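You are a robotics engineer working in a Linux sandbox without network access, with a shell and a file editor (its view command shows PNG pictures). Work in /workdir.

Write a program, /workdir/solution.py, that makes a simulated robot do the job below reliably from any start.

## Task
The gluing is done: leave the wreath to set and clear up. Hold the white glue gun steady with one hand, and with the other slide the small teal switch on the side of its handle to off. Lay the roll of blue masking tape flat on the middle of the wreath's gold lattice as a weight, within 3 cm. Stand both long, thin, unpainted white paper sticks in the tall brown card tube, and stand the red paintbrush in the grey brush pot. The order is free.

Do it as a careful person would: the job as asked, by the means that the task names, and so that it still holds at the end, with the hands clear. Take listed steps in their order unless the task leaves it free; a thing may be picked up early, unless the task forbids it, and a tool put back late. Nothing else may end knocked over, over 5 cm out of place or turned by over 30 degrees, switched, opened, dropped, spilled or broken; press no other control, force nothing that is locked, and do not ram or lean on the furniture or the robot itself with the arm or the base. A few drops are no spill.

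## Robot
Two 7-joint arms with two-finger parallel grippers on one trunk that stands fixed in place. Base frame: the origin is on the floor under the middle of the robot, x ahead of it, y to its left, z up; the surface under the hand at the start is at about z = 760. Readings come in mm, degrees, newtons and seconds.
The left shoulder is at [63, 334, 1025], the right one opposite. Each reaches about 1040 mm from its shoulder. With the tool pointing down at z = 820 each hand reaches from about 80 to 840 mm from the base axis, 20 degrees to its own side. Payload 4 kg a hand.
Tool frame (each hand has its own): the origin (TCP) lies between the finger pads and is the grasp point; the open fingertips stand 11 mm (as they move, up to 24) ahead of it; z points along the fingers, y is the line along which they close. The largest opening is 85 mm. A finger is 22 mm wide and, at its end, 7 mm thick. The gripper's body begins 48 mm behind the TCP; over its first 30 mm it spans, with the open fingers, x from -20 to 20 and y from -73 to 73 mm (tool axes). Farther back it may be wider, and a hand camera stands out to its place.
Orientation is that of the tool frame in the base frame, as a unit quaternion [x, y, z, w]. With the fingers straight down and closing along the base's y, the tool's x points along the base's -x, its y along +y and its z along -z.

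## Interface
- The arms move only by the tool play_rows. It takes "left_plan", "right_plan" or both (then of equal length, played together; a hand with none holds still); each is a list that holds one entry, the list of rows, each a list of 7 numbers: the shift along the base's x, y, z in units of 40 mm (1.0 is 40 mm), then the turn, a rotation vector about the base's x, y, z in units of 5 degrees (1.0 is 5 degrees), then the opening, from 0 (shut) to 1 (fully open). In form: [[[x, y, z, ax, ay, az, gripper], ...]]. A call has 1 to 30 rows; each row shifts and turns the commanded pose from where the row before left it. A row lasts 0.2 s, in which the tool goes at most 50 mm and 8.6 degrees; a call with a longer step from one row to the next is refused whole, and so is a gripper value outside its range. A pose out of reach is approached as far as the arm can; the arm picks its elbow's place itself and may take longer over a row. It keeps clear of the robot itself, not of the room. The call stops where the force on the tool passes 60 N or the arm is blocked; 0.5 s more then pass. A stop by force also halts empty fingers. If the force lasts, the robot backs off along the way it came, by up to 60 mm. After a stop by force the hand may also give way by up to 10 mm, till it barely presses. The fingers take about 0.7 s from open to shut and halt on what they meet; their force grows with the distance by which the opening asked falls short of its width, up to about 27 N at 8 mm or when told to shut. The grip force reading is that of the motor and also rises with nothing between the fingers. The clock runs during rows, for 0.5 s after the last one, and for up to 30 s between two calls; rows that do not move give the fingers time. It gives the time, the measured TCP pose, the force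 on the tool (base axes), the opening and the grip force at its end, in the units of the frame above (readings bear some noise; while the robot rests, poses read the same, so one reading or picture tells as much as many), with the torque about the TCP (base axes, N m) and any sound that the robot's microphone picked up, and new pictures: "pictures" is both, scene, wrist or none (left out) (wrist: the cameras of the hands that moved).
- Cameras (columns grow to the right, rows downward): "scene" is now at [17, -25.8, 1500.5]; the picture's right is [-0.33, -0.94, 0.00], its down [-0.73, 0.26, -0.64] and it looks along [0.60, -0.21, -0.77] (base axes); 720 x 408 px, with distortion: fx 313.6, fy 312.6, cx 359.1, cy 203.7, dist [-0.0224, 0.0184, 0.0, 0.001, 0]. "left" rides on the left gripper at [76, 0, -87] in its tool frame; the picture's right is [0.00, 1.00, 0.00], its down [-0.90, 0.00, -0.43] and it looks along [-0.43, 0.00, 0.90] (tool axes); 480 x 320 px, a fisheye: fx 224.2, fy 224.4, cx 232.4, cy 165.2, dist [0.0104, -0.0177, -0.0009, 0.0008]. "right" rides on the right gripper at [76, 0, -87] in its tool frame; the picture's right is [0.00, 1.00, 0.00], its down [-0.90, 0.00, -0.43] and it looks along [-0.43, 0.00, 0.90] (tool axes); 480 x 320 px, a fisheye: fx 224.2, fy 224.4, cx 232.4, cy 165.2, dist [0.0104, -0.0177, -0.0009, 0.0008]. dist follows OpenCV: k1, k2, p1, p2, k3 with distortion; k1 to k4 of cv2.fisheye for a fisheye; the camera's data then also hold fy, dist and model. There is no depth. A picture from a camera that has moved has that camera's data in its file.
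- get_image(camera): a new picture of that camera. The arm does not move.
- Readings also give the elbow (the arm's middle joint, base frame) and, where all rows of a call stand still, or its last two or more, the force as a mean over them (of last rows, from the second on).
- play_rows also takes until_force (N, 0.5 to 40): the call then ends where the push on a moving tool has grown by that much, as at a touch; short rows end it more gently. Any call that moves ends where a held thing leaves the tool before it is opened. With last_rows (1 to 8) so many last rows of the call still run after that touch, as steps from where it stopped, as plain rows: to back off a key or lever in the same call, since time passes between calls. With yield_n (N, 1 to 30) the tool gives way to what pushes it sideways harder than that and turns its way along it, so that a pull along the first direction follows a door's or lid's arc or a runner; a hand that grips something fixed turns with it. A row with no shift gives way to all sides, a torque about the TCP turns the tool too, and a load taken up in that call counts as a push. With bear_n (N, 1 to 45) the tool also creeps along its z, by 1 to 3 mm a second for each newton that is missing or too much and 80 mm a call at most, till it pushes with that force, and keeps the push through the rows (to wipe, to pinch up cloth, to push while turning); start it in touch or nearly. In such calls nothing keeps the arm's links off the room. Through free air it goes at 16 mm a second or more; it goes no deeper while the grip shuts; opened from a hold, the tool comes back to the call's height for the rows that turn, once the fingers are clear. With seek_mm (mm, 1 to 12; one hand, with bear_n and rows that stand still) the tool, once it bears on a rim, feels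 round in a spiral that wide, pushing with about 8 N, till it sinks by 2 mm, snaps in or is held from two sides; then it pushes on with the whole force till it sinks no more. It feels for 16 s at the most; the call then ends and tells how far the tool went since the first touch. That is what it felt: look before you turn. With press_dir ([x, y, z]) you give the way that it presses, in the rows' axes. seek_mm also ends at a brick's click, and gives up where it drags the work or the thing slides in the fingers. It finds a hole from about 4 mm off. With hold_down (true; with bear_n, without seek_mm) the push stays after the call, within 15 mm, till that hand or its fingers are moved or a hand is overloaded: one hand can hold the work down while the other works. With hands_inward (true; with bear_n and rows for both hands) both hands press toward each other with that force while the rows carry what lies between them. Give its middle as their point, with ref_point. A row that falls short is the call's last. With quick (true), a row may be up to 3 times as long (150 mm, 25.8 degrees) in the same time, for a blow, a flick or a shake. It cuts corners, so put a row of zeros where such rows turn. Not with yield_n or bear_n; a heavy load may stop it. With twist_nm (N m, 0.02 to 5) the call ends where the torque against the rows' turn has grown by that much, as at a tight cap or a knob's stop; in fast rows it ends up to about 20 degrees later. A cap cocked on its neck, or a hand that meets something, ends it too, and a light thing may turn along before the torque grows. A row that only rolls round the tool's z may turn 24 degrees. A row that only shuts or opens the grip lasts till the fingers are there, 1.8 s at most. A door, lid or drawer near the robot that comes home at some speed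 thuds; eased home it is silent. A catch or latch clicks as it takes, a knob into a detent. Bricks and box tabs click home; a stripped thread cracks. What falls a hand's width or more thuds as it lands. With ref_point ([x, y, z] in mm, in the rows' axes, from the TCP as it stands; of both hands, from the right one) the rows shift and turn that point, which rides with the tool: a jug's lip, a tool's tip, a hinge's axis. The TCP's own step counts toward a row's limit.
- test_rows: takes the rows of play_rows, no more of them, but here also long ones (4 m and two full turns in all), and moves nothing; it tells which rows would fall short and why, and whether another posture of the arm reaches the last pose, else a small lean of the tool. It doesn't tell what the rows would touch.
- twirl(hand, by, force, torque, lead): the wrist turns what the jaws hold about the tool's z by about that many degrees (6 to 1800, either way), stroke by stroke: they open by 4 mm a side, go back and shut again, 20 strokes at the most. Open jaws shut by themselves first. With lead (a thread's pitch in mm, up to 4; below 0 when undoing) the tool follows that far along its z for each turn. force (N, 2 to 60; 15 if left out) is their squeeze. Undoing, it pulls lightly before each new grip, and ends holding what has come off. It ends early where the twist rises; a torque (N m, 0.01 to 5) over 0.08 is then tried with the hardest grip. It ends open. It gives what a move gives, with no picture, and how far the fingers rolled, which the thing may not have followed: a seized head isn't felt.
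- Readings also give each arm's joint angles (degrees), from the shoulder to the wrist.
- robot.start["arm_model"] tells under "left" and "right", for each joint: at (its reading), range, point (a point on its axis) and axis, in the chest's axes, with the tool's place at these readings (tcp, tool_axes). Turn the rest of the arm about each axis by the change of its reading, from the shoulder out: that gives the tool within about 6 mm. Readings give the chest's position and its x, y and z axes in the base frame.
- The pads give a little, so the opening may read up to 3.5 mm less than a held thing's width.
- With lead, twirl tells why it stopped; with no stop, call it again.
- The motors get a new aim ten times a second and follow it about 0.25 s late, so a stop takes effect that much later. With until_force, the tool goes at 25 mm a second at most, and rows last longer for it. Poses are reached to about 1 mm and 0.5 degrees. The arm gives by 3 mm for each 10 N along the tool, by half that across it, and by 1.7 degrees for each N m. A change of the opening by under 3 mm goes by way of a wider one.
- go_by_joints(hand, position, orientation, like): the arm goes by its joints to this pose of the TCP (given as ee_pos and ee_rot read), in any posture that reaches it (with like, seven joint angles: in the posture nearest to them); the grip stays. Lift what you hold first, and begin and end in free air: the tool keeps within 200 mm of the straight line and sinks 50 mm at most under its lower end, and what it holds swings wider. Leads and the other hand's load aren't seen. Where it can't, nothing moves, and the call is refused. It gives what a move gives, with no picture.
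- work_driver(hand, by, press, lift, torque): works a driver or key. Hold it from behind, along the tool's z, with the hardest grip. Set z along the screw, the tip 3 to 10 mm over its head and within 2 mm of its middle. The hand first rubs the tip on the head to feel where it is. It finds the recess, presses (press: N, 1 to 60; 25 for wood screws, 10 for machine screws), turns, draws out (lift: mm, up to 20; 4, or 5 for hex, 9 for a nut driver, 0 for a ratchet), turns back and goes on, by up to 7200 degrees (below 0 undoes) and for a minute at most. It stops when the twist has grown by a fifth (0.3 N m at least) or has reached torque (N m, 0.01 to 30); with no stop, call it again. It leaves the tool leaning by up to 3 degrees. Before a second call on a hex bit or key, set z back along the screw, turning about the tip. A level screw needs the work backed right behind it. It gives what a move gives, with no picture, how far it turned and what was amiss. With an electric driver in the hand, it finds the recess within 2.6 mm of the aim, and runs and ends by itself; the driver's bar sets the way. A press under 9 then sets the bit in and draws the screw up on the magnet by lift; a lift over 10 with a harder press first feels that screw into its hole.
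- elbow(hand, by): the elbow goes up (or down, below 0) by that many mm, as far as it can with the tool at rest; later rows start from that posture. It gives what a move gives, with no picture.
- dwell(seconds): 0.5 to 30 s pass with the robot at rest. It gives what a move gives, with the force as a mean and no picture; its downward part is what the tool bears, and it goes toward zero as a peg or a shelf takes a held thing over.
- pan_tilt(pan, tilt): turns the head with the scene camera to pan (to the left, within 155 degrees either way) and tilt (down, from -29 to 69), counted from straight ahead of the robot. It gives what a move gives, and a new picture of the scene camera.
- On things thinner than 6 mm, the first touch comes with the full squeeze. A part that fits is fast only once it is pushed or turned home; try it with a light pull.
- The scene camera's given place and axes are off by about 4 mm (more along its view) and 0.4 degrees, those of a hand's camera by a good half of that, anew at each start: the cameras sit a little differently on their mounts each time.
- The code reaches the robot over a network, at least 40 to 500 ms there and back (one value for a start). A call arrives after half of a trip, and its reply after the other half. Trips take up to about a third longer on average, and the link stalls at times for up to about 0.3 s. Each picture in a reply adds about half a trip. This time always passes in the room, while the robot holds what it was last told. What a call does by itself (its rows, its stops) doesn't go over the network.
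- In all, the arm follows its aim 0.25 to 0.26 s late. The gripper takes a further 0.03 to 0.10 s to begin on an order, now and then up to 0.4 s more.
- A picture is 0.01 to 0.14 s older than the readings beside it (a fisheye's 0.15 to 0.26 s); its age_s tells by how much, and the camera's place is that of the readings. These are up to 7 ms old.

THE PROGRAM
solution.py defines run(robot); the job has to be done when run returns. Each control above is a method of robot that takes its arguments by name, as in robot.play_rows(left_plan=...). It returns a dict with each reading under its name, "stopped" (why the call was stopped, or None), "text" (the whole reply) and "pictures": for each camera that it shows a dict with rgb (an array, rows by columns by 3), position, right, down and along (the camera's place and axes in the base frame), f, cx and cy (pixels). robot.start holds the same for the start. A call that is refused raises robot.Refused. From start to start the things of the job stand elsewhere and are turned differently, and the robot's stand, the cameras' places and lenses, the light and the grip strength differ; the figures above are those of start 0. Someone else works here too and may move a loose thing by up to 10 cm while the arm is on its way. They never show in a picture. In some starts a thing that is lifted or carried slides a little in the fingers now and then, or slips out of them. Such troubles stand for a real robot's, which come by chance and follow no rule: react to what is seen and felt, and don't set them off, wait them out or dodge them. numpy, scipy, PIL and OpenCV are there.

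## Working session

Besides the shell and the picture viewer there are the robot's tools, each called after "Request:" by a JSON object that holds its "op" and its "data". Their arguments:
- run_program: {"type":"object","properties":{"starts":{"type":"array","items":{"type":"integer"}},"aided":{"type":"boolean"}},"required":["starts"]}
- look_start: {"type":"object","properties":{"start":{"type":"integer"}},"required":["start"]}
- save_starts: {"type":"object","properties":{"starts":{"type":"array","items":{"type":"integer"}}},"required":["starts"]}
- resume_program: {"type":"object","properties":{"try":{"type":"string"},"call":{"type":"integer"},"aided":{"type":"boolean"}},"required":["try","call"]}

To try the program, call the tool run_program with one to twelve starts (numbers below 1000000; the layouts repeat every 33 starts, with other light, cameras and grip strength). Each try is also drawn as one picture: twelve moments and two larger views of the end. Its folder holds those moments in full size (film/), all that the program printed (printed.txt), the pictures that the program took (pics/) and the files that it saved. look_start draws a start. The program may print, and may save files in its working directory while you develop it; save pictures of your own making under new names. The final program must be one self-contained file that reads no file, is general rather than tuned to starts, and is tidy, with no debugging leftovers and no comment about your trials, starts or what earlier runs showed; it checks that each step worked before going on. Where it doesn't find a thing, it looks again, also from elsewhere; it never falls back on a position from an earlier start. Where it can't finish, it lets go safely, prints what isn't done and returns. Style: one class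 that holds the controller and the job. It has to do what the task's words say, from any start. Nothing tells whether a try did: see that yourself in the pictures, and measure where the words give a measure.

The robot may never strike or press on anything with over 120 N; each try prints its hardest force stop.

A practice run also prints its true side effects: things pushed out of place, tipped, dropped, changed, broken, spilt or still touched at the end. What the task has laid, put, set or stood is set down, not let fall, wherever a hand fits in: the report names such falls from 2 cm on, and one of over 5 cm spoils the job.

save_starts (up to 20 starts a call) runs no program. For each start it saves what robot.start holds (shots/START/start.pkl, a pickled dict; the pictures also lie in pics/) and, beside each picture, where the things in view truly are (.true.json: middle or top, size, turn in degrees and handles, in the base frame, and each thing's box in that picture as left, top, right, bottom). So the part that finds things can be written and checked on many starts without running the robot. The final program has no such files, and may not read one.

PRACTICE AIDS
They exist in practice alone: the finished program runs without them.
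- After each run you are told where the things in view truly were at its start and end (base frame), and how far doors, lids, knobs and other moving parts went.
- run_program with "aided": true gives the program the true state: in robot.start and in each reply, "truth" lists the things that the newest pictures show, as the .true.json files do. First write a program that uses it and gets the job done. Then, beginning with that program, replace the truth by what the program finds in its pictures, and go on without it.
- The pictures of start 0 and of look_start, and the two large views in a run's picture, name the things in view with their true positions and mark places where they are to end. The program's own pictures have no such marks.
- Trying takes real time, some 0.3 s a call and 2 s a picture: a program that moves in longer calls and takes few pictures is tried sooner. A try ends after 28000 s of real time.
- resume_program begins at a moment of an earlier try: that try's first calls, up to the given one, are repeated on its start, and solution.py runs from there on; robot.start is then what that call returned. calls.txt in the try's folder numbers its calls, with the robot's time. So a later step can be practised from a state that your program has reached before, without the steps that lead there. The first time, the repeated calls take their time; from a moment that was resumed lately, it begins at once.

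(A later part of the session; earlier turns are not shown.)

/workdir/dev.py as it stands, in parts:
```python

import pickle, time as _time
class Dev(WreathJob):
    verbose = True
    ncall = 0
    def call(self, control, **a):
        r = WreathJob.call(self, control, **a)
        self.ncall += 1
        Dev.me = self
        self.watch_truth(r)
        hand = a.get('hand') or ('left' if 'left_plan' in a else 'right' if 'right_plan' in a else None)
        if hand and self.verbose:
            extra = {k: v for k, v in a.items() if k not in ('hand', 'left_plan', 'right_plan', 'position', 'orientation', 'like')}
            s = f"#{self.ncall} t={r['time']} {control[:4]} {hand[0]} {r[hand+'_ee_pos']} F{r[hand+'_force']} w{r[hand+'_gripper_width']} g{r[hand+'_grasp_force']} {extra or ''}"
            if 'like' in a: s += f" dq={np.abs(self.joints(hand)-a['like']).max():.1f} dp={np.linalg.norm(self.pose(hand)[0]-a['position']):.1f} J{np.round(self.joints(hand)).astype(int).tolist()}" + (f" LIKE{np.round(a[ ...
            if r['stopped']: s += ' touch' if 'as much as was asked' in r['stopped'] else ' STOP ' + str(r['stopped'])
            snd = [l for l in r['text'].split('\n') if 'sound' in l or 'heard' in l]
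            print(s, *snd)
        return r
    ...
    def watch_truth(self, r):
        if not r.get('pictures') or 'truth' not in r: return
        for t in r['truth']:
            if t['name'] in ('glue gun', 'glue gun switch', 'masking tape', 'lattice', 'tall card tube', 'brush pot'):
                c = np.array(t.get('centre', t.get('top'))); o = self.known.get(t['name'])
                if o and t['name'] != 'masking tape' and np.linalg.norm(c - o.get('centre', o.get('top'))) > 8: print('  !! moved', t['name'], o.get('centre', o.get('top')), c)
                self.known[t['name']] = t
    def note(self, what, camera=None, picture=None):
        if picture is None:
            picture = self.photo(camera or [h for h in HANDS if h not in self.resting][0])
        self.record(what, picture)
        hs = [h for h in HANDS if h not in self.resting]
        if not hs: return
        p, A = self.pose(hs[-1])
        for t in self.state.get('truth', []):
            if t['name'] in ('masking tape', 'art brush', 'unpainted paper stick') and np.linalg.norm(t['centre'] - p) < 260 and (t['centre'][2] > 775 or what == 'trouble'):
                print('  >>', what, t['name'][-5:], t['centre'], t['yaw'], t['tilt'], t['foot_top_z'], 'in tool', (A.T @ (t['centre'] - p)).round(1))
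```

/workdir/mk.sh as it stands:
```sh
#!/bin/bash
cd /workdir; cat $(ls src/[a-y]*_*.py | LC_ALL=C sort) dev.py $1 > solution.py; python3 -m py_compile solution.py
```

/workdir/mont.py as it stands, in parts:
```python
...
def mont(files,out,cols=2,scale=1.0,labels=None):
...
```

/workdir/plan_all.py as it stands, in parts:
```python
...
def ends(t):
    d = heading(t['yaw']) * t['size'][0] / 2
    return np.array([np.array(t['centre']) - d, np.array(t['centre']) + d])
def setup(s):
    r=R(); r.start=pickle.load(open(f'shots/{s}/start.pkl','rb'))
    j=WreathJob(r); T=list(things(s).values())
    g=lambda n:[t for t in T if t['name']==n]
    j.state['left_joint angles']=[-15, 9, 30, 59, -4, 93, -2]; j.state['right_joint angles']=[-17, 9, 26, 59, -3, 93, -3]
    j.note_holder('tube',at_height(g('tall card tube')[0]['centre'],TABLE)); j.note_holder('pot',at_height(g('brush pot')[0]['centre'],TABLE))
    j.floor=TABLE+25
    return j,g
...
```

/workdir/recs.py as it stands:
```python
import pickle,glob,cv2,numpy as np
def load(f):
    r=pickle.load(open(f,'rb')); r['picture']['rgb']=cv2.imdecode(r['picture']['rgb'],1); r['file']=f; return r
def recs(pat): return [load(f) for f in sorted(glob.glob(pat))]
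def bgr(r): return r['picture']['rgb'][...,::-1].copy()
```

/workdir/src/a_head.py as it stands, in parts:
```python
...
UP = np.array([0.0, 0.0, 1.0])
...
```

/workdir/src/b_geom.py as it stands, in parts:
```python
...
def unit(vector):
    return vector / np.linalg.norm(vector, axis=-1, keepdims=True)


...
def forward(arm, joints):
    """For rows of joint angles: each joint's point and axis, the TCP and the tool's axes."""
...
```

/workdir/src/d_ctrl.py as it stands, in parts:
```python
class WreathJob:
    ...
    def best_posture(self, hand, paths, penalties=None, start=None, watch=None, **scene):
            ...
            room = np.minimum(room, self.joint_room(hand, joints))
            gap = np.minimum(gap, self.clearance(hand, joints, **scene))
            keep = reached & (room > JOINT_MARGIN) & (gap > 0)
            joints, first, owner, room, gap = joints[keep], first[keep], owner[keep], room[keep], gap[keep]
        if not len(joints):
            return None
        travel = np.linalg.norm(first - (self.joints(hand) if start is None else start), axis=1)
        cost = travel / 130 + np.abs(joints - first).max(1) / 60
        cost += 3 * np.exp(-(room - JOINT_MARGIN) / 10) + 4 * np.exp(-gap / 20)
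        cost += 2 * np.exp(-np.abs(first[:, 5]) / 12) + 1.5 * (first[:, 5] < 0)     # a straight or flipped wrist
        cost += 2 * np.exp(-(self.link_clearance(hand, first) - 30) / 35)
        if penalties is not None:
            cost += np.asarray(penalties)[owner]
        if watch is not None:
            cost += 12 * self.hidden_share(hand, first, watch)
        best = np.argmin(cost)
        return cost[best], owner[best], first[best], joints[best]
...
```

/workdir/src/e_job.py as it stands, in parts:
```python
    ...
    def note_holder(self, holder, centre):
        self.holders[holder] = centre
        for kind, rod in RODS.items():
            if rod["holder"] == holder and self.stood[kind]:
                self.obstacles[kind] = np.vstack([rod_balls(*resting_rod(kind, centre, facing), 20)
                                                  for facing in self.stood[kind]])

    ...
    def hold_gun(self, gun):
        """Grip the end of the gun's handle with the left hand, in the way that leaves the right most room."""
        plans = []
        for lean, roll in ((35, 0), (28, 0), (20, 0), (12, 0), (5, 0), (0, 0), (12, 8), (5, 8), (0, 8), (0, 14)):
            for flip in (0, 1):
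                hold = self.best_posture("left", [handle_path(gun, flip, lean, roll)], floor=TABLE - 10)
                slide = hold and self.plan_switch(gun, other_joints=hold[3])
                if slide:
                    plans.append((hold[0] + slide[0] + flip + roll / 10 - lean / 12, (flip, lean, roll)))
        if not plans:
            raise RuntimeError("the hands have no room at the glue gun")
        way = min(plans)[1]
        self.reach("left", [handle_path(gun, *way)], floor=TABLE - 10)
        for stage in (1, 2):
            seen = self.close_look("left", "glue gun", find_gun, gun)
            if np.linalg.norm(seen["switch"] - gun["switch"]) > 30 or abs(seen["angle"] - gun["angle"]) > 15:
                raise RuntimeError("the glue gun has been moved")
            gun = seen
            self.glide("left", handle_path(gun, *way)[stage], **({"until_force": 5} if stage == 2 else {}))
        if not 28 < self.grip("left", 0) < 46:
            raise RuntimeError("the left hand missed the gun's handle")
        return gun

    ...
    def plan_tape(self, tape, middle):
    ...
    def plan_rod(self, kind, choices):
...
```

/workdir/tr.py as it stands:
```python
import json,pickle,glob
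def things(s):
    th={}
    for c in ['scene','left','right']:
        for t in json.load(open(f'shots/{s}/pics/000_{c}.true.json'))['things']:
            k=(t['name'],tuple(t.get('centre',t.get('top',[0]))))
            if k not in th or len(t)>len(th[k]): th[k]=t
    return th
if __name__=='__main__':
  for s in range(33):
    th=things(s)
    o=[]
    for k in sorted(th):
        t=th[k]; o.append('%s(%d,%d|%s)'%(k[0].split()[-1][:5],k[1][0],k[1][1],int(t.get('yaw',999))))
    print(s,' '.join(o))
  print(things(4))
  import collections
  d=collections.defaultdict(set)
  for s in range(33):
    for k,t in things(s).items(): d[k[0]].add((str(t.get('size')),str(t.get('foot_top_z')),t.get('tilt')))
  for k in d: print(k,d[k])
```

```bash
cd /workdir && sed -i 's|4 \* np.exp(-gap / 20)|4 * np.exp(-gap / 20) + 6 * np.exp(-gap / 6)|' src/d_ctrl.py && sed -i 's|roll / 10 - lean / 12|roll / 12 - lean / 18|' src/e_job.py plan_gun.py && python3 plan_gun.py | cut -c1-52 | paste - - && cat > plan_rest.py <<'EOF'
from plan_all import *
for s in range(33):
    j,g=setup(s); o=[s]; t0=time.time()
    try: o.append(j.plan_tape(np.array(g('masking tape')[0]['centre'])-[0,0,12],np.array(g('lattice')[0]['top'])))
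    except RuntimeError as e: o.append(str(e))
    gx=g('glue gun')[0]['centre']
    br=[t for t in g('art brush') if abs(t['centre'][1]-gx[1]-237)>8][0]
    try: o.append(j.plan_rod('brush',[ends(br)])[0])
    except RuntimeError as e: o.append(str(e))
    j.stood['brush']=[90]; j.note_holder('pot',j.holders['pot'])
    for st in g('unpainted paper stick'):
        e=ends(st)
        try: o.append(j.plan_rod('stick',[e,e[::-1]])[0])
        except RuntimeError as e: o.append(str(e))
    print(*o,'%.1fs'%(time.time()-t0))
EOF
python3 plan_rest.py
```

```text
0 19 8.4 (0, 28, 0) (0, 52) gaps 112 25 2.3s [-52  6	1 3 14.6 (0, 0, 8) (0, 66) gaps 12 12 0.7s [ -6  33 
2 12 10.4 (0, 35, 0) (15, 60) gaps 52 24 1.5s [-68  	3 19 8.6 (0, 28, 0) (0, 52) gaps 56 25 2.4s [-52  60
4 17 9.5 (0, 28, 0) (0, 52) gaps 87 25 2.2s [-65  59	5 19 9.1 (0, 28, 0) (0, 52) gaps 84 25 2.0s [-61  61
6 19 8.4 (0, 28, 0) (0, 52) gaps 112 25 2.3s [-52  6	7 16 9.5 (0, 20, 0) (0, 60) gaps 21 26 1.9s [  6  23
8 14 10.0 (0, 20, 0) (8, 60) gaps 14 18 1.3s [ -2  2	9 13 10.6 (0, 12, 0) (0, 60) gaps 14 12 1.7s [ 17  2
10 18 9.6 (0, 28, 0) (0, 52) gaps 47 25 1.9s [-74  5	11 17 9.5 (0, 20, 0) (0, 52) gaps 42 17 2.1s [-16  1
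12 19 9.1 (0, 28, 0) (0, 52) gaps 83 25 2.1s [-61  6	13 19 9.6 (0, 28, 0) (8, 60) gaps 72 26 1.7s [-68  6
14 14 10.5 (0, 12, 0) (0, 60) gaps 11 12 1.6s [ 13  	15 19 8.5 (0, 35, 0) (8, 52) gaps 60 31 1.9s [-52  6
16 10 11.5 (0, 12, 8) (0, 60) gaps 9 23 1.2s [ -2  3	17 16 9.6 (0, 20, 0) (0, 52) gaps 25 17 2.1s [-25  2
18 3 14.0 (1, 5, 0) (0, 60) gaps 7 12 0.6s [  44   3	19 17 10.5 (0, 12, 0) (0, 60) gaps 16 12 1.8s [  6  
20 17 9.1 (0, 28, 0) (8, 60) gaps 35 26 1.4s [-47  5	21 19 8.6 (0, 35, 0) (8, 52) gaps 48 31 1.8s [-52  6
22 17 10.0 (0, 20, 0) (8, 60) gaps 19 18 1.6s [ -2  	23 19 9.1 (0, 28, 0) (0, 52) gaps 63 25 2.1s [-61  6
24 9 11.5 (0, 12, 8) (0, 60) gaps 7 23 1.2s [ -2  30	25 17 9.6 (0, 20, 0) (0, 52) gaps 57 17 2.2s [-25  2
26 16 9.6 (0, 20, 0) (0, 52) gaps 27 17 1.9s [-25  2	27 19 8.6 (0, 28, 0) (0, 52) gaps 73 25 2.0s [-52  6
28 19 9.5 (0, 28, 0) (8, 60) gaps 91 26 1.6s [-68  6	29 19 9.2 (0, 28, 0) (0, 52) gaps 47 25 2.1s [-61  6
30 19 9.1 (0, 28, 0) (0, 52) gaps 60 25 1.9s [-61  6	31 12 10.5 (0, 12, 0) (0, 60) gaps 18 12 1.2s [  6  
32 17 9.5 (0, 28, 0) (0, 52) gaps 72 25 2.1s [-65  5	
0 ('right', 25, 1) right right right 1.4s
1 ('left', 33, 1) right left left 2.2s
2 ('right', 40, -1) left right left 1.2s
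3 ('right', 25, -1) right right right 1.3s
4 ('right', 25, -1) right right right 1.4s
5 ('left', 33, 1) right left left 2.4s
6 ('left', 33, 1) right left left 1.9s
7 ('left', 33, 1) left left left 2.2s
8 ('right', 33, -1) left left left 1.4s
9 ('right', 25, 1) right right right 1.9s
10 ('right', 25, -1) left left right 1.9s
11 ('right', 25, 1) right right right 1.5s
12 ('right', 33, 1) right right right 1.9s
13 ('left', 33, 1) left left left 2.1s
14 ('left', 33, 1) left right right 2.2s
15 ('right', 33, 1) right right right 1.4s
16 ('left', 33, -1) right right right 2.2s
17 ('right', 25, 1) right left left 2.3s
18 ('right', 25, -1) left left left 1.5s
19 ('right', 33, 1) left right right 1.7s
20 ('right', 33, -1) right right right 1.2s
21 ('right', 33, -1) right right right 1.2s
22 ('left', 25, 1) left right left 2.2s
23 ('right', 33, -1) right left left 1.6s
24 ('right', 33, 1) right left right 1.9s
25 ('left', 25, 1) left left left 2.3s
26 ('right', 25, -1) left left right 1.2s
27 ('right', 25, 1) right right right 1.3s
28 ('right', 33, -1) left right left 1.2s
29 ('left', 33, 1) right left left 1.7s
30 ('right', 33, 1) right left left 1.2s
31 ('right', 33, -1) left left left 1.2s
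32 ('right', 25, -1) right right right 1.1s
```

```bash
cd /workdir && python3 - <<'EOF'
s=open('dev.py').read()
s=s.replace("import pickle, time as _time\n","import pickle, time as _time\ndef log(*a):\n    with open('log.txt','a') as f: f.write(' '.join(map(str,a))+'\\n')\n_print=print\ndef print(*a):\n    log('PRINT',*a); _print(*a)\n")
s=s.replace("            print(s, *snd)","            log(s, *snd)").replace("print('  !! moved'","log('  !! moved'").replace("print('  >>'","log('  >>'")
open('dev.py','w').write(s)
EOF
./mk.sh aided.py
```

```text
(no output)
```

Request:
{"op": "run_program", "data": {"starts": [1,18,16,24,9,14,19,31], "aided": true}}

```text
start 1: the program ran to its end; ended at 262 s after 173 calls; force stops 0; side effects: none; picture: runs/008_start1/film.png
truly, at the start (base frame, mm): glue gun middle [578.0, 336.0, 779.0], turned -89.0 degrees; masking tape middle [676.0, -259.0, 772.0], turned 175.0 degrees; lattice top [784.0, 62.0, 788.0], turned -90.0 degrees; unpainted paper stick middle [405.0, 137.0, 763.0], turned 104.0 degrees; tall card tube middle [368.0, -278.0, 870.0], turned 107.0 degrees; unpainted paper stick middle [263.0, 50.0, 763.0], turned 87.0 degrees; art brush middle [545.0, -177.0, 765.0], turned 87.0 degrees; brush pot middle [398.0, 404.0, 809.0], turned 115.0 degrees
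truly, at the end (base frame, mm): glue gun middle [578.0, 334.0, 779.0], turned -89.0 degrees; masking tape middle [786.0, 62.0, 801.0], turned -139.0 degrees; lattice top [784.0, 62.0, 788.0], turned -90.0 degrees; unpainted paper stick middle [354.0, -305.0, 967.0], turned 57.0 degrees; tall card tube middle [368.0, -278.0, 870.0], turned 107.0 degrees; unpainted paper stick middle [347.0, -302.0, 969.0], turned 70.0 degrees; art brush middle [386.0, 431.0, 856.0], turned 115.0 degrees; brush pot middle [398.0, 404.0, 809.0], turned 115.0 degrees
truly, parts that move: glue gun trigger turns from 0 (shut) to 20 (open) degrees: -0 at the start, -0 to -0 on the way, -0 at the end; glue gun switch slides from 0 (shut) to 7 (open) mm: 7 at the start, -0 to 7 on the way, -0 at the end; fitted glue stick slides from 0 (shut) to 88 (open) mm: 22 at the start, 22 to 22 on the way, 22 at the end; wire stand turns from 0 (shut) to 115 (open) degrees: 0 at the start, 0 to 0 on the way, 0 at the end; wire hanging loop turns from 0 (shut) to 120 (open) degrees: -0 at the start, -0 to -0 on the way, -0 at the end; fourth tuft of red petals turns from -35 (shut) to 65 (open) degrees: 0 at the start, 0 to 0 on the way, 0 at the end; third tuft of red petals turns from -35 (shut) to 65 (open) degrees: 0 at the start, 0 to 0 on the way, 0 at the end; fifth tuft of red petals turns from -35 (shut) to 65 (open) degrees: 0 at the start, 0 to 0 on the way, 0 at the end
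All done.

start 18: the program ran to its end; ended at 317 s after 191 calls; force stops 0; side effects: none; picture: runs/008_start18/film.png
truly, at the start (base frame, mm): glue gun middle [578.0, 236.0, 779.0], turned -89.0 degrees; masking tape middle [757.0, -375.0, 772.0], turned 150.0 degrees; lattice top [784.0, -38.0, 788.0], turned -90.0 degrees; unpainted paper stick middle [359.0, 56.0, 763.0], turned -94.0 degrees; tall card tube middle [337.0, -376.0, 870.0], turned -124.0 degrees; unpainted paper stick middle [430.0, -99.0, 763.0], turned -90.0 degrees; art brush middle [540.0, -7.0, 765.0], turned -102.0 degrees; brush pot middle [466.0, 383.0, 809.0], turned 1.0 degrees
truly, at the end (base frame, mm): glue gun middle [578.0, 235.0, 779.0], turned -88.0 degrees; masking tape middle [786.0, -37.0, 801.0], turned -170.0 degrees; lattice top [784.0, -38.0, 788.0], turned -90.0 degrees; unpainted paper stick middle [351.0, -348.0, 969.0], turned -92.0 degrees; tall card tube middle [337.0, -376.0, 870.0], turned -124.0 degrees; unpainted paper stick middle [343.0, -346.0, 967.0], turned -102.0 degrees; art brush middle [473.0, 355.0, 857.0], turned -79.0 degrees; brush pot middle [466.0, 383.0, 809.0], turned 1.0 degrees
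truly, parts that move: glue gun trigger turns from 0 (shut) to 20 (open) degrees: -0 at the start, -0 to -0 on the way, -0 at the end; fitted glue stick slides from 0 (shut) to 88 (open) mm: 22 at the start, 22 to 22 on the way, 22 at the end; wire stand turns from 0 (shut) to 115 (open) degrees: 0 at the start, 0 to 0 on the way, 0 at the end; glue gun switch slides from 0 (shut) to 7 (open) mm: 7 at the start, -0 to 7 on the way, -0 at the end; wire hanging loop turns from 0 (shut) to 120 (open) degrees: -0 at the start, -0 to -0 on the way, -0 at the end; second fern leaf middle turns from -60 (shut) to 60 (open) degrees: -0 at the start, -0 to -0 on the way, -0 at the end; first fern leaf middle turns from -60 (shut) to 60 (open) degrees: 0 at the start, 0 to 0 on the way, 0 at the end; first fern leaf tip turns from -60 (shut) to 60 (open) degrees: -0 at the start, -0 to -0 on the way, -0 at the end
All done.

start 16: the program ran to its end; ended at 308 s after 215 calls; force stops 0; side effects: none; picture: runs/008_start16/film.png
truly, at the start (base frame, mm): glue gun middle [628.0, 286.0, 779.0], turned -89.0 degrees; masking tape middle [601.0, -288.0, 772.0], turned -155.0 degrees; lattice top [834.0, 12.0, 788.0], turned -90.0 degrees; unpainted paper stick middle [350.0, -58.0, 763.0], turned -93.0 degrees; tall card tube middle [553.0, -528.0, 870.0], turned -113.0 degrees; unpainted paper stick middle [500.0, -20.0, 763.0], turned -89.0 degrees; art brush middle [414.0, -125.0, 765.0], turned 82.0 degrees; brush pot middle [440.0, 331.0, 809.0], turned -112.0 degrees
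truly, at the end (base frame, mm): glue gun middle [628.0, 285.0, 779.0], turned -90.0 degrees; masking tape middle [834.0, 13.0, 801.0], turned -130.0 degrees; lattice top [834.0, 12.0, 788.0], turned -90.0 degrees; unpainted paper stick middle [580.0, -511.0, 970.0], turned -123.0 degrees; tall card tube middle [553.0, -528.0, 870.0], turned -113.0 degrees; unpainted paper stick middle [575.0, -508.0, 965.0], turned -134.0 degrees; art brush middle [421.0, 354.0, 857.0], turned 124.0 degrees; brush pot middle [440.0, 331.0, 809.0], turned -112.0 degrees
truly, parts that move: glue gun trigger turns from 0 (shut) to 20 (open) degrees: -0 at the start, -0 to -0 on the way, -0 at the end; glue gun switch slides from 0 (shut) to 7 (open) mm: 7 at the start, -0 to 7 on the way, -0 at the end; fitted glue stick slides from 0 (shut) to 88 (open) mm: 22 at the start, 22 to 22 on the way, 22 at the end; wire stand turns from 0 (shut) to 115 (open) degrees: 0 at the start, 0 to 0 on the way, 0 at the end; wire hanging loop turns from 0 (shut) to 120 (open) degrees: -0 at the start, -0 to -0 on the way, -0 at the end; first fern leaf middle turns from -60 (shut) to 60 (open) degrees: 0 at the start, 0 to 0 on the way, 0 at the end; second fern leaf middle turns from -60 (shut) to 60 (open) degrees: -0 at the start, -0 to -0 on the way, -0 at the end; first fern leaf tip turns from -60 (shut) to 60 (open) degrees: -0 at the start, -0 to -0 on the way, -0 at the end
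switch_off: the left hand was stopped: stopped in row 2 (left hand): the force on the tool changed by as much as was asked; the commanded pose now lies on the row's line, as far along as the tool got
switch_off: the left hand was stopped: stopped in row 2 (left hand): the force on the tool changed by as much as was asked; the commanded pose now lies on the row's line, as far along as the tool got
All done.

start 24: the program ran to its end; ended at 378 s after 239 calls; force stops 0; side effects: none; picture: runs/008_start24/film.png
truly, at the start (base frame, mm): glue gun middle [628.0, 286.0, 779.0], turned -89.0 degrees; masking tape middle [723.0, -274.0, 772.0], turned 8.0 degrees; lattice top [834.0, 12.0, 788.0], turned -90.0 degrees; unpainted paper stick middle [331.0, -48.0, 763.0], turned 84.0 degrees; tall card tube middle [558.0, -307.0, 870.0], turned -163.0 degrees; unpainted paper stick middle [415.0, -66.0, 763.0], turned -97.0 degrees; art brush middle [505.0, 70.0, 765.0], turned 98.0 degrees; brush pot middle [432.0, 355.0, 809.0], turned -132.0 degrees
truly, at the end (base frame, mm): glue gun middle [628.0, 286.0, 779.0], turned -89.0 degrees; glue gun switch middle [642.0, 334.0, 792.0], slid to 7.0 (shut 0.0, open 7.0); masking tape middle [835.0, 13.0, 801.0], turned 59.0 degrees; lattice top [834.0, 12.0, 788.0], turned -90.0 degrees; unpainted paper stick middle [560.0, -276.0, 969.0], turned 64.0 degrees; tall card tube middle [558.0, -307.0, 870.0], turned -163.0 degrees; unpainted paper stick middle [566.0, -278.0, 967.0], turned -105.0 degrees; art brush middle [422.0, 383.0, 857.0], turned 114.0 degrees; brush pot middle [432.0, 355.0, 809.0], turned -132.0 degrees
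truly, parts that move: glue gun trigger turns from 0 (shut) to 20 (open) degrees: -0 at the start, -0 to -0 on the way, -0 at the end; fitted glue stick slides from 0 (shut) to 88 (open) mm: 22 at the start, 22 to 22 on the way, 22 at the end; wire stand turns from 0 (shut) to 115 (open) degrees: 0 at the start, 0 to 0 on the way, 0 at the end; glue gun switch slides from 0 (shut) to 7 (open) mm: 7 at the start, 7 to 7 on the way, 7 at the end; wire hanging loop turns from 0 (shut) to 120 (open) degrees: -0 at the start, -0 to -0 on the way, -0 at the end; first fern leaf middle turns from -60 (shut) to 60 (open) degrees: 0 at the start, 0 to 0 on the way, 0 at the end; second fern leaf middle turns from -60 (shut) to 60 (open) degrees: -0 at the start, -0 to -0 on the way, -0 at the end; first fern leaf tip turns from -60 (shut) to 60 (open) degrees: -0 at the start, -0 to -0 on the way, -0 at the end
switch_off: the left hand was stopped: stopped in row 2 (left hand): the force on the tool changed by as much as was asked; the commanded pose now lies on the row's line, as far along as the tool got
switch_off: the left hand was stopped: stopped in row 2 (left hand): the force on the tool changed by as much as was asked; the commanded pose now lies on the row's line, as far along as the tool got
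switch_off: the left hand was stopped: stopped in row 2 (left hand): the force on the tool changed by as much as was asked; the commanded pose now lies on the row's line, as far along as the tool got
switch_off: the left hand was stopped: stopped in row 2 (left hand): the force on the tool changed by as much as was asked; the commanded pose now lies on the row's line, as far along as the tool got
switch_off: the left hand was stopped: stopped in row 2 (left hand): the force on the tool changed by as much as was asked; the commanded pose now lies on the row's line, as far along as the tool got
Not done: the glue gun isn't switched off

start 9: the program ran to its end; ended at 288 s after 178 calls; force stops 0; side effects: none; picture: runs/008_start9/film.png
truly, at the start (base frame, mm): glue gun middle [578.0, 236.0, 779.0], turned -89.0 degrees; masking tape middle [691.0, -335.0, 772.0], turned 154.0 degrees; lattice top [784.0, -38.0, 788.0], turned -90.0 degrees; unpainted paper stick middle [314.0, -264.0, 763.0], turned -97.0 degrees; tall card tube middle [470.0, -509.0, 870.0], turned -102.0 degrees; unpainted paper stick middle [429.0, -84.0, 763.0], turned 98.0 degrees; art brush middle [512.0, -174.0, 765.0], turned -107.0 degrees; brush pot middle [377.0, 281.0, 809.0], turned -55.0 degrees
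truly, at the end (base frame, mm): glue gun middle [578.0, 235.0, 779.0], turned -89.0 degrees; glue gun switch middle [591.0, 291.0, 792.0], slid to -0.0 (shut 0.0, open 7.0); masking tape middle [784.0, -38.0, 801.0], turned -154.0 degrees; lattice top [785.0, -38.0, 788.0], turned -90.0 degrees; unpainted paper stick middle [496.0, -491.0, 970.0], turned -123.0 degrees; tall card tube middle [470.0, -509.0, 870.0], turned -102.0 degrees; unpainted paper stick middle [491.0, -487.0, 967.0], turned 50.0 degrees; art brush middle [360.0, 306.0, 857.0], turned 130.0 degrees; brush pot middle [377.0, 281.0, 809.0], turned -55.0 degrees
truly, parts that move: glue gun trigger turns from 0 (shut) to 20 (open) degrees: -0 at the start, -0 to -0 on the way, -0 at the end; glue gun switch slides from 0 (shut) to 7 (open) mm: 7 at the start, -0 to 7 on the way, -0 at the end; fitted glue stick slides from 0 (shut) to 88 (open) mm: 22 at the start, 22 to 22 on the way, 22 at the end; wire stand turns from 0 (shut) to 115 (open) degrees: 0 at the start, 0 to 0 on the way, 0 at the end; wire hanging loop turns from 0 (shut) to 120 (open) degrees: -0 at the start, -0 to -0 on the way, -0 at the end; second fern leaf middle turns from -60 (shut) to 60 (open) degrees: -0 at the start, -0 to -0 on the way, -0 at the end; first fern leaf middle turns from -60 (shut) to 60 (open) degrees: 0 at the start, 0 to 0 on the way, 0 at the end; fourth tuft of red petals turns from -35 (shut) to 65 (open) degrees: 0 at the start, 0 to 0 on the way, 0 at the end
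All done.

start 14: the program ran to its end; ended at 318 s after 183 calls; force stops 0; side effects: none; picture: runs/008_start14/film.png
truly, at the start (base frame, mm): glue gun middle [628.0, 236.0, 779.0], turned -89.0 degrees; masking tape middle [616.0, -330.0, 772.0], turned -127.0 degrees; lattice top [834.0, -38.0, 788.0], turned -90.0 degrees; unpainted paper stick middle [450.0, -91.0, 763.0], turned -92.0 degrees; tall card tube middle [393.0, -523.0, 870.0], turned 19.0 degrees; unpainted paper stick middle [351.0, -145.0, 763.0], turned 81.0 degrees; art brush middle [571.0, -9.0, 765.0], turned -111.0 degrees; brush pot middle [440.0, 263.0, 809.0], turned 130.0 degrees
truly, at the end (base frame, mm): glue gun middle [628.0, 235.0, 779.0], turned -90.0 degrees; glue gun switch middle [642.0, 290.0, 792.0], slid to -0.0 (shut 0.0, open 7.0); masking tape middle [833.0, -39.0, 801.0], turned -102.0 degrees; lattice top [834.0, -38.0, 788.0], turned -90.0 degrees; unpainted paper stick middle [419.0, -505.0, 969.0], turned -120.0 degrees; tall card tube middle [393.0, -523.0, 870.0], turned 19.0 degrees; unpainted paper stick middle [415.0, -501.0, 966.0], turned 44.0 degrees; art brush middle [446.0, 233.0, 857.0], turned -83.0 degrees; brush pot middle [440.0, 263.0, 809.0], turned 130.0 degrees
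truly, parts that move: glue gun trigger turns from 0 (shut) to 20 (open) degrees: -0 at the start, -0 to -0 on the way, -0 at the end; wire stand turns from 0 (shut) to 115 (open) degrees: 0 at the start, 0 to 0 on the way, 0 at the end; glue gun switch slides from 0 (shut) to 7 (open) mm: 7 at the start, -0 to 7 on the way, -0 at the end; fitted glue stick slides from 0 (shut) to 88 (open) mm: 22 at the start, 22 to 22 on the way, 22 at the end; wire hanging loop turns from 0 (shut) to 120 (open) degrees: -0 at the start, -0 to -0 on the way, -0 at the end; first fern leaf middle turns from -60 (shut) to 60 (open) degrees: 0 at the start, 0 to 0 on the way, 0 at the end; fourth tuft of red petals turns from -35 (shut) to 65 (open) degrees: 0 at the start, 0 to 0 on the way, 0 at the end; second fern leaf middle turns from -60 (shut) to 60 (open) degrees: -0 at the start, -0 to -0 on the way, -0 at the end
All done.

start 19: the program ran to its end; ended at 288 s after 182 calls; force stops 0; side effects: none; picture: runs/008_start19/film.png
truly, at the start (base frame, mm): glue gun middle [628.0, 286.0, 779.0], turned -89.0 degrees; masking tape middle [747.0, -307.0, 772.0], turned 61.0 degrees; lattice top [834.0, 12.0, 788.0], turned -90.0 degrees; unpainted paper stick middle [337.0, -129.0, 763.0], turned -86.0 degrees; tall card tube middle [410.0, -482.0, 870.0], turned 93.0 degrees; unpainted paper stick middle [480.0, -50.0, 763.0], turned -90.0 degrees; art brush middle [584.0, -58.0, 765.0], turned 51.0 degrees; brush pot middle [517.0, 463.0, 809.0], turned 163.0 degrees
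truly, at the end (base frame, mm): glue gun middle [628.0, 285.0, 779.0], turned -89.0 degrees; masking tape middle [834.0, 13.0, 801.0], turned 124.0 degrees; lattice top [834.0, 12.0, 788.0], turned -90.0 degrees; unpainted paper stick middle [421.0, -452.0, 969.0], turned -132.0 degrees; tall card tube middle [410.0, -482.0, 870.0], turned 93.0 degrees; unpainted paper stick middle [426.0, -456.0, 967.0], turned -122.0 degrees; art brush middle [510.0, 492.0, 856.0], turned 104.0 degrees; brush pot middle [517.0, 463.0, 809.0], turned 164.0 degrees
truly, parts that move: glue gun trigger turns from 0 (shut) to 20 (open) degrees: -0 at the start, -0 to -0 on the way, -0 at the end; glue gun switch slides from 0 (shut) to 7 (open) mm: 7 at the start, -0 to 7 on the way, -0 at the end; fitted glue stick slides from 0 (shut) to 88 (open) mm: 22 at the start, 22 to 22 on the way, 22 at the end; wire stand turns from 0 (shut) to 115 (open) degrees: 0 at the start, 0 to 0 on the way, 0 at the end; wire hanging loop turns from 0 (shut) to 120 (open) degrees: -0 at the start, -0 to -0 on the way, -0 at the end; first fern leaf middle turns from -60 (shut) to 60 (open) degrees: 0 at the start, 0 to 0 on the way, 0 at the end; first fern leaf tip turns from -60 (shut) to 60 (open) degrees: -0 at the start, -0 to -0 on the way, -0 at the end; second fern leaf middle turns from -60 (shut) to 60 (open) degrees: -0 at the start, -0 to -0 on the way, -0 at the end
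All done.

start 31: the program crashed; ended at 275 s after 176 calls; force stops 0; side effects: bare stick is still touched; picture: runs/008_start31/film.png
truly, at the start (base frame, mm): glue gun middle [628.0, 286.0, 779.0], turned -89.0 degrees; masking tape middle [868.0, -335.0, 772.0], turned -66.0 degrees; lattice top [834.0, 12.0, 788.0], turned -90.0 degrees; unpainted paper stick middle [392.0, 73.0, 763.0], turned 83.0 degrees; tall card tube middle [421.0, -346.0, 870.0], turned -15.0 degrees; unpainted paper stick middle [480.0, -50.0, 763.0], turned -90.0 degrees; art brush middle [537.0, 65.0, 765.0], turned -100.0 degrees; brush pot middle [425.0, 399.0, 809.0], turned -155.0 degrees
truly, at the end (base frame, mm): glue gun middle [629.0, 288.0, 778.0], turned -88.0 degrees; masking tape middle [834.0, 12.0, 801.0], turned -42.0 degrees; lattice top [834.0, 12.0, 788.0], turned -90.0 degrees; unpainted paper stick middle [327.0, -212.0, 1488.0], turned -30.0 degrees; tall card tube middle [421.0, -346.0, 870.0], turned -15.0 degrees; unpainted paper stick middle [428.0, -316.0, 968.0], turned -104.0 degrees; art brush middle [438.0, 372.0, 856.0], turned -66.0 degrees; brush pot middle [425.0, 399.0, 809.0], turned -155.0 degrees
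truly, parts that move: glue gun trigger turns from 0 (shut) to 20 (open) degrees: -0 at the start, -0 to -0 on the way, -0 at the end; glue gun switch slides from 0 (shut) to 7 (open) mm: 7 at the start, -0 to 7 on the way, 0 at the end; fitted glue stick slides from 0 (shut) to 88 (open) mm: 22 at the start, 22 to 22 on the way, 22 at the end; wire stand turns from 0 (shut) to 115 (open) degrees: 0 at the start, 0 to 0 on the way, 0 at the end; wire hanging loop turns from 0 (shut) to 120 (open) degrees: -0 at the start, -0 to -0 on the way, -0 at the end; second fern leaf tip turns from -60 (shut) to 60 (open) degrees: -0 at the start, -0 to -0 on the way, -0 at the end; first fern leaf tip turns from -60 (shut) to 60 (open) degrees: -0 at the start, -0 to -0 on the way, -0 at the end; second fern leaf middle turns from -60 (shut) to 60 (open) degrees: -0 at the start, -0 to -0 on the way, -0 at the end
y, ignore=[holder])]
                     ~~~~~~~~~~^^^^^^^^^^^^^^^^^^^^^^^^^^^^^^^^^^^^^^^^^^^^^^^^^^^^^^^^^^^^^^^^^^^^^^^
  File "solution.py", line 436, in reach
    self.travel(hand, choice[2])
    ~~~~~~~~~~~^^^^^^^^^^^^^^^^^
  File "solution.py", line 419, in travel
    reply = self.call("go_by_joints", hand=hand, position=tcp[0].tolist(), like=joints.tolist(),
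                      orientation=Rotation.from_matrix(tool[0]).as_quat().tolist())
  File "solution.py", line 793, in call
    r = WreathJob.call(self, control, **a)
  File "solution.py", line 255, in call
    reply = getattr(self.robot, control)(**arguments)
    return self._answer()
           ~~~~~~~~~~~~^^
Refused: it found no way there; nothing moved

During handling of the above exception, another exception occurred:

Traceback (most recent call last):
  File "solution.py", line 860, in run
    Dev(robot).run()
    ~~~~~~~~~~~~~~^^
  File "solution.py", line 778, in run
    undone = [lack for step, lack in steps if not self.attempt(step)]
                                                  ~~~~~~~~~~~~^^^^^^
  File "solution.py", line 769, in attempt
    self.let_go()
    ~~~~~~~~~~~^^
  File "solution.py", line 747, in let_go
    self.reach(hand, [[shifted(pose, rise * UP) for rise in (115, 50)]], floor=TABLE - 25)
    ~~~~~~~~~~^^^^^^^^^^^^^^^^^^^^^^^^^^^^^^^^^^^^^^^^^^^^^^^^^^^^^^^^^^^^^^^^^^^^^^^^^^^^
  File "solution.py", line 436, in reach
    self.travel(hand, choice[2])
    ~~~~~~~~~~~^^^^^^^^^^^^^^^^^
  File "solution.py", line 419, in travel
    reply = self.call("go_by_joints", hand=hand, position=tcp[0].tolist(), like=joints.tolist(),
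  File "solution.py", line 793, in call
    r = WreathJob.call(self, control, **a)
  File "solution.py", line 255, in call
    reply = getattr(self.robot, control)(**arguments)
Refused: it found no way there; nothing moved
```

```bash
cd /workdir; sed -n 5,22p runs/008_start24/log.txt | cut -c1-150; echo; sed -n 5,16p runs/008_start1/log.txt | cut -c1-150; echo; tail -16 runs/008_start31/log.txt | cut -c1-190; echo; grep -h LIKE runs/00[78]_start*/log.txt runs/007*/printed.txt 2>/dev/null| sed 's/F\[[^]]*\]//' | cut -c1-160
```

```text
#5 t=15.4 go_b l [419.7, 620.4, 1269.7] F[0.6, -0.4, -0.5] w85.3 g0.1  dq=2.0 dp=0.6 J[-81, 21, -77, 57, 33, 98, 153]
#8 t=18.7 play l [420.0, 620.1, 1269.6] F[0.2, 0.6, 0.1] w60.2 g0.1 
#9 t=20.7 play r [420.0, -620.3, 1270.2] F[0.5, 0.0, -0.8] w0.0 g16.0 
#10 t=26.1 go_b l [549.1, 516.8, 1081.1] F[-0.3, 0.4, -0.3] w60.2 g0.0  dq=0.4 dp=0.2 J[-59, 28, -57, 78, 23, 70, 81]
#11 t=30.7 go_b l [551.7, 368.1, 888.9] F[0.7, 0.1, -0.2] w60.2 g0.0  dq=1.3 dp=0.8 J[-36, 35, -37, 100, 13, 42, 8]
#14 t=33.3 play l [563.3, 357.5, 831.7] F[0.1, 0.8, 1.1] w60.2 g0.0 
#17 t=37.9 play l [569.3, 347.8, 785.0] F[-1.2, -0.2, 0.5] w60.2 g0.1 {'until_force': 5} touch
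PRINT switch_off: the left hand was stopped: stopped in row 2 (left hand): the force on the tool changed by as much as was asked; the commanded pose n
  >> trouble brush [698.0, 523.0, 765.0] -1.0 0 [760.0, 770.0] in tool [  88.9 -199.1   11. ]
#19 t=39.6 play l [570.5, 348.1, 825.4] F[0.4, -0.1, 0.2] w60.2 g0.1 
#20 t=40.9 play l [560.1, 359.7, 909.0] F[0.0, -0.7, 0.7] w60.2 g0.0 
#21 t=43.2 go_b l [543.4, 533.4, 1082.0] F[0.4, -0.5, 0.9] w60.2 g0.1  dq=1.8 dp=0.5 J[-44, 22, -28, 77, 9, 70, 0]
#22 t=45.5 go_b l [419.9, 619.5, 1270.6] F[0.3, -0.5, 0.8] w60.2 g0.0  dq=6.1 dp=0.8 J[-51, 10, -18, 58, 7, 93, -10]
#25 t=48.5 play l [420.1, 619.4, 1270.3] F[0.3, -0.4, 0.9] w60.2 g0.1 
#26 t=49.8 play r [420.2, -620.1, 1270.2] F[-0.3, -0.2, 0.6] w0.0 g15.6 
#27 t=53.0 go_b l [540.5, 543.9, 1066.2] F[0.4, 0.5, -0.3] w60.2 g0.0  dq=1.1 dp=0.7 J[-43, 22, -27, 79, 10, 68, -1]
#28 t=55.2 go_b l [552.4, 367.5, 889.5] F[-0.6, -0.6, -0.1] w60.2 g0.0  dq=1.9 dp=0.7 J[-36, 35, -36, 100, 13, 42, 8]
#31 t=58.0 play l [562.2, 357.9, 831.7] F[-0.3, 1.5, -0.4] w60.2 g0.0 

#7 t=20.9 play l [420.4, 619.6, 1270.4] F[0.0, -0.6, 0.1] w60.5 g0.1 
#8 t=22.7 play r [419.7, -620.2, 1269.8] F[0.7, 0.6, -0.3] w0.1 g18.8 
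#9 t=26.1 go_b l [524.6, 413.4, 892.2] F[0.1, 0.0, 0.6] w60.5 g0.0  dq=2.0 dp=0.4 J[-8, 33, 12, 92, -16, 61, 38]
#12 t=28.4 play l [523.5, 405.3, 831.6] F[0.2, -0.1, 0.2] w60.5 g0.1 
#15 t=32.1 play l [521.7, 399.1, 783.4] F[-0.8, -0.6, 0.6] w60.5 g0.1 {'until_force': 5}
#16 t=33.7 play l [522.9, 400.7, 785.6] F[-0.6, 0.5, 6.3] w38.4 g32.8 
#17 t=36.6 go_b r [671.1, -319.6, 1130.4] F[0.5, 0.3, 0.4] w0.1 g18.7  dq=0.3 dp=0.4 J[1, 29, 21, 59, -34, 80, 38]
#18 t=39.5 go_b r [701.5, 34.4, 1001.0] F[-0.2, -0.1, 0.4] w0.1 g18.7  dq=3.0 dp=0.7 J[17, 49, 11, 59, -62, 66, 79]
#19 t=42.3 go_b r [594.0, 297.3, 846.3] F[-0.1, -0.4, 0.4] w0.1 g18.9  dq=3.0 dp=0.5 J[34, 70, 4, 60, -92, 53, 122]
#22 t=45.0 play r [592.3, 353.8, 821.0] F[-0.5, -0.2, 0.2] w0.1 g18.9 
#23 t=47.5 play r [591.9, 354.6, 810.1] F[0.8, 0.8, 0.7] w0.1 g18.4 {'until_force': 2.0} touch
#24 t=48.3 play r [591.8, 354.4, 810.4] F[-0.2, 0.6, 0.4] w0.1 g19.1 

#155 t=238.9 go_b r [574.5, -421.2, 1216.3] F[0.2, 0.9, 0.0] w30.1 g0.0  dq=4.7 dp=0.6 J[-30, 14, -30, 66, 12, 78, -56]
#156 t=241.9 go_b r [597.8, -145.4, 1159.5] F[-0.1, -0.4, 0.2] w30.1 g0.1  dq=1.7 dp=0.5 J[2, 17, -25, 74, 12, 62, -97]
#157 t=245.1 go_b r [377.4, -46.9, 903.7] F[0.5, 0.1, -0.2] w30.1 g0.0  dq=1.1 dp=0.4 J[30, 26, -16, 103, 9, 52, -147]
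#160 t=247.9 play r [376.9, -47.0, 804.9] F[-0.2, 0.3, 0.0] w30.1 g0.1 
#161 t=250.4 play r [377.3, -46.5, 783.7] F[-0.2, -1.3, 0.2] w30.1 g0.1 {'until_force': 2.0} touch
#162 t=251.2 play r [377.4, -47.7, 784.5] F[0.1, -0.3, -0.7] w30.1 g0.0 
#165 t=254.1 play r [377.3, -47.6, 784.5] F[0.6, 1.0, -0.9] w5.7 g30.1 
#166 t=255.9 play r [376.6, -48.3, 901.0] F[-0.6, 0.2, 0.3] w5.7 g31.0 
  >> lifted stick [391.0, 73.0, 879.0] 83.0 2 [876.0, 882.0] in tool [-1.222e+02  1.000e-01  2.090e+01]
#169 t=261.4 go_b r [521.7, -80.3, 915.3] F[-0.7, 0.5, 0.8] w5.7 g30.7  dq=0.1 dp=0.5 J[10, 32, -22, 92, 7, 48, -96]
#170 t=264.7 go_b r [665.3, -187.8, 952.2] F[0.3, -0.1, 0.5] w5.7 g30.7  dq=1.0 dp=0.6 J[-14, 38, -33, 82, 7, 43, -49]
#171 t=268.8 go_b r [572.0, -193.8, 1299.3] F[0.0, 0.6, 0.0] w5.7 g30.8  dq=1.3 dp=0.6 J[-47, 29, -64, 61, -23, 77, 13]
#172 t=273.1 go_b r [266.3, -196.3, 1548.9] F[-0.2, -0.1, 1.3] w5.7 g30.3  dq=1.3 dp=0.5 J[-79, 20, -97, 40, -50, 111, 73]
PRINT stand_stick: it found no way there; nothing moved
  >> trouble stick [326.0, -213.0, 1441.0] -31.0 70 [1273.0, 1610.0] in tool [-122.7   -0.2   21. ]
#174 t=274.6 play r [266.3, -195.8, 1595.1] F[-0.6, 0.2, 0.7] w5.7 g31.0 

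#119 t=186.7 go_b l [378.2, -260.3, 1350.1]  w5.5 g31.3  dq=29.1 dp=0.1 J[15, 46, -52, 52, -53, 67, 85] LIKE[10, 55, -80, 52, -24, 58, 73]
#154 t=237.7 go_b l [360.4, -251.2, 1349.7]  w5.6 g30.5  dq=80.0 dp=0.8 J[5, 33, -55, 77, -69, 47, 98] LIKE[0, 59, -103, 77, 11, 27, 47]
#164 t=286.3 go_b r [392.6, -549.8, 1350.2]  w5.5 g38.0  dq=36.3 dp=0.9 J[-95, 38, -51, 66, -61, 110, 93] LIKE[-102, 53, -87, 66, -36, 93, 78]
#132 t=226.8 go_b r [400.5, -256.6, 1428.0]  w5.5 g31.8  dq=10.0 dp=0.8 J[-81, 34, -86, 76, -54, 91, 67] LIKE[-80, 41, -96, 76, -45, 84, 62]
#133 t=229.0 go_b r [331.0, -396.2, 1349.9]  w5.5 g31.5  dq=10.1 dp=0.8 J[-110, 41, -88, 88, -49, 97, 90] LIKE[-108, 49, -98, 89, -41, 89, 83]
#124 t=200.0 go_b r [399.7, -499.7, 1349.6]  w5.5 g41.0  dq=33.5 dp=0.4 J[-100, 34, -58, 77, -60, 103, 96] LIKE[-105, 51, -92, 76, -37, 85, 80]
#163 t=260.5 go_b r [383.0, -490.1, 1349.9]  w5.6 g40.7  dq=22.9 dp=0.7 J[-124, 31, -78, 92, -60, 89, 98] LIKE[-123, 48, -101, 92, -40, 70, 83]
#181 t=286.5 go_b r [552.8, -327.2, 1350.3]  w5.6 g25.6  dq=24.2 dp=0.5 J[-66, 41, -64, 69, -54, 84, 90] LIKE[-69, 53, -88, 69, -32, 73, 78]
#220 t=349.6 go_b r [535.0, -321.7, 1350.2]  w5.4 g26.2  dq=19.2 dp=1.0 J[-86, 37, -83, 88, -54, 63, 93] LIKE[-85, 49, -98, 89, -35, 51, 81]
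#134 t=207.5 go_b r [415.5, -366.3, 1350.1]  w5.3 g30.2  dq=13.7 dp=0.5 J[-94, 40, -82, 85, -50, 89, 91] LIKE[-94, 50, -96, 85, -38, 79, 82]
#123 t=207.2 go_b r [455.3, -524.3, 1350.3]  w5.8 g22.6  dq=11.1 dp=0.9 J[-108, 43, -84, 81, -46, 74, 88] LIKE[-108, 50, -94, 82, -35, 67, 81]
#160 t=263.6 go_b r [469.5, -536.7, 1350.2]  w5.6 g23.3  dq=51.5 dp=0.3 J[-78, 36, -34, 62, -70, 109, 94] LIKE[-91, 54, -85, 62, -34, 87, 77]
#140 t=194.9 go_b l [361.8, -250.8, 1349.7]  w5.5 g31.0  dq=79.8 dp=0.8 J[5, 33, -55, 77, -69, 47, 98] LIKE[0, 59, -103, 77, 11, 27, 47]
#125 t=250.5 go_b r [473.2, -411.4, 1349.6]  w5.6 g37.9  dq=16.6 dp=0.9 J[-81, 44, -72, 70, -49, 93, 88] LIKE[-83, 53, -88, 70, -35, 85, 79]
#163 t=323.7 go_b r [572.3, -394.8, 1382.8]  w5.4 g37.7  dq=16.4 dp=0.2 J[-78, 37, -74, 66, -44, 73, 93] LIKE[-79, 45, -89, 66, -27, 67, 84]
#164 t=326.0 go_b r [454.6, -405.5, 1349.9]  w5.4 g37.3  dq=16.0 dp=0.7 J[-101, 38, -82, 87, -53, 79, 93] LIKE[-100, 49, -98, 87, -38, 68, 82]
#122 t=217.2 go_b r [557.6, -309.9, 1349.8]  w5.5 g29.1  dq=25.5 dp=0.9 J[-65, 40, -63, 70, -55, 83, 91] LIKE[-68, 52, -89, 71, -32, 70, 79]
#160 t=279.6 go_b r [538.6, -304.9, 1350.4]  w5.5 g30.0  dq=13.4 dp=0.9 J[-85, 41, -90, 90, -49, 55, 90] LIKE[-84, 49, -99, 90, -35, 48, 81]
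```

```bash
cd /workdir && cat > t3.py <<'EOF'
from plan_all import *
import re
j,g=setup(0)
def sw(hand,q):
    P,_,tcp,_=forward(j.arms[hand],q); P=P[0]
    span=P[5]-P[1]; side=unit(np.cross(span,UP)); up=unit(np.cross(side,span)); e=P[3]-P[1]
    return np.degrees(np.arctan2(e@side,e@up))*(1 if hand=='right' else -1), P[3], P[5]
rows=[]
for f in glob.glob('runs/008*/log.txt')+glob.glob('runs/007*/printed.txt'):
    for l in open(f):
        m=re.search(r'go_b (.) .*dq=([\d.]+).* J(\[[^]]*\])(?: LIKE(\[[^]]*\]))?',l)
        if not m: continue
        h='left' if m[1]=='l' else 'right'
        s,e,w=sw(h,eval(m[3]))
        if m[4]:
            s2,e2,_=sw(h,eval(m[4])); print(h,m[2],'got %.0f'%s,e.round(),'like %.0f'%s2,e2.round(),'wrist',w.round())
        else: rows.append((s,float(m[2]),e[2]-w[2]))
rows=np.array(rows)
for lo in range(-90,90,10):
    k=(rows[:,0]>=lo)&(rows[:,0]<lo+10)
    if k.any(): print(lo,k.sum(),'dq mean %.1f max %.1f'%(rows[k,1].mean(),rows[k,1].max()),'min elbow-wrist z %.0f'%rows[k,2].min())
EOF
python3 t3.py; grep -n "go_by_joints" runs/008_start31/calls.txt | tail -3 | cut -c1-400
```

```text
right 33.5 got 35 [  12. -556. 1377.] like 69 [ -35. -639. 1294.] wrist [ 241. -769. 1348.]
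right 22.9 got 40 [ -67. -499. 1389.] like 68 [-119. -582. 1311.] wrist [ 164. -709. 1349.]
right 13.7 got 51 [  31. -594. 1351.] like 69 [  25. -647. 1300.] wrist [ 338. -662. 1348.]
left 29.1 got 41 [ 351.  260. 1321.] like 67 [ 398.  281. 1271.] wrist [ 533.    5. 1349.]
left 80.0 got 33 [ 285.  319. 1381.] like 83 [ 417.  343. 1247.] wrist [ 443.   49. 1347.]
right 10.0 got 50 [  85. -559. 1377.] like 63 [  95. -599. 1346.] wrist [ 394. -565. 1432.]
right 10.1 got 55 [ -44. -581. 1346.] like 68 [ -49. -624. 1306.] wrist [ 248. -698. 1352.]
right 24.2 got 44 [ 162. -582. 1346.] like 69 [ 168. -644. 1283.] wrist [ 474. -626. 1351.]
right 19.2 got 49 [  66. -578. 1365.] like 68 [  75. -643. 1306.] wrist [ 380. -588. 1354.]
right 36.3 got 35 [  30. -583. 1359.] like 69 [ -20. -652. 1283.] wrist [ 237. -820. 1352.]
right 11.1 got 56 [ -38. -595. 1337.] like 68 [ -50. -629. 1300.] wrist [ 240. -741. 1355.]
right 51.5 got 23 [ 104. -570. 1367.] like 69 [  43. -666. 1277.] wrist [ 318. -801. 1354.]
left 79.8 got 33 [ 285.  319. 1381.] like 83 [ 417.  343. 1247.] wrist [ 443.   49. 1347.]
right 16.6 got 51 [  95. -616. 1332.] like 69 [  89. -661. 1283.] wrist [ 396. -706. 1350.]
right 16.4 got 49 [ 102. -575. 1364.] like 65 [ 104. -620. 1327.] wrist [ 402. -649. 1423.]
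right 16.0 got 49 [ 1.00e+00 -5.77e+02  1.36e+03] like 69 [  -7. -636. 1306.] wrist [ 299. -676. 1350.]
right 25.5 got 43 [ 164. -575. 1351.] like 69 [ 172. -638. 1289.] wrist [ 476. -614. 1351.]
right 13.4 got 56 [  72. -601. 1346.] like 69 [  80. -643. 1306.] wrist [ 385. -569. 1351.]
-70 1 dq mean 0.6 max 0.6 min elbow-wrist z 78
-60 1 dq mean 0.5 max 0.5 min elbow-wrist z 5
-50 4 dq mean 2.5 max 3.7 min elbow-wrist z -79
-40 11 dq mean 2.3 max 4.2 min elbow-wrist z -72
-30 17 dq mean 1.1 max 2.2 min elbow-wrist z -126
-20 31 dq mean 1.5 max 3.8 min elbow-wrist z -124
-10 132 dq mean 1.5 max 4.8 min elbow-wrist z -123
0 67 dq mean 1.8 max 6.3 min elbow-wrist z -126
10 46 dq mean 1.7 max 4.7 min elbow-wrist z -92
20 59 dq mean 1.4 max 3.9 min elbow-wrist z -138
30 52 dq mean 1.6 max 4.0 min elbow-wrist z -145
40 31 dq mean 1.3 max 8.5 min elbow-wrist z -129
50 34 dq mean 2.4 max 9.2 min elbow-wrist z -237
60 14 dq mean 2.4 max 8.4 min elbow-wrist z -162
70 1 dq mean 0.6 max 0.6 min elbow-wrist z -59
170:170 264.7 s go_by_joints
171:171 268.8 s go_by_joints
172:172 273.1 s go_by_joints
```

```bash
cd /workdir && cat > t1.py <<'EOF'
from recs import *; from cam0 import *; from mont import mont
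import glob
F=sorted(glob.glob('runs/008_start*/rec_001_survey.pkl'))
mont([bgr(load_(f)) for f in F[:6]] if 0 else [bgr(recs(f)[0]) for f in F[:6]],'v/g.png',2,labels=[f.split('/')[1] for f in F[:6]])
EOF
python3 t1.py
```

```text
(no output)
```

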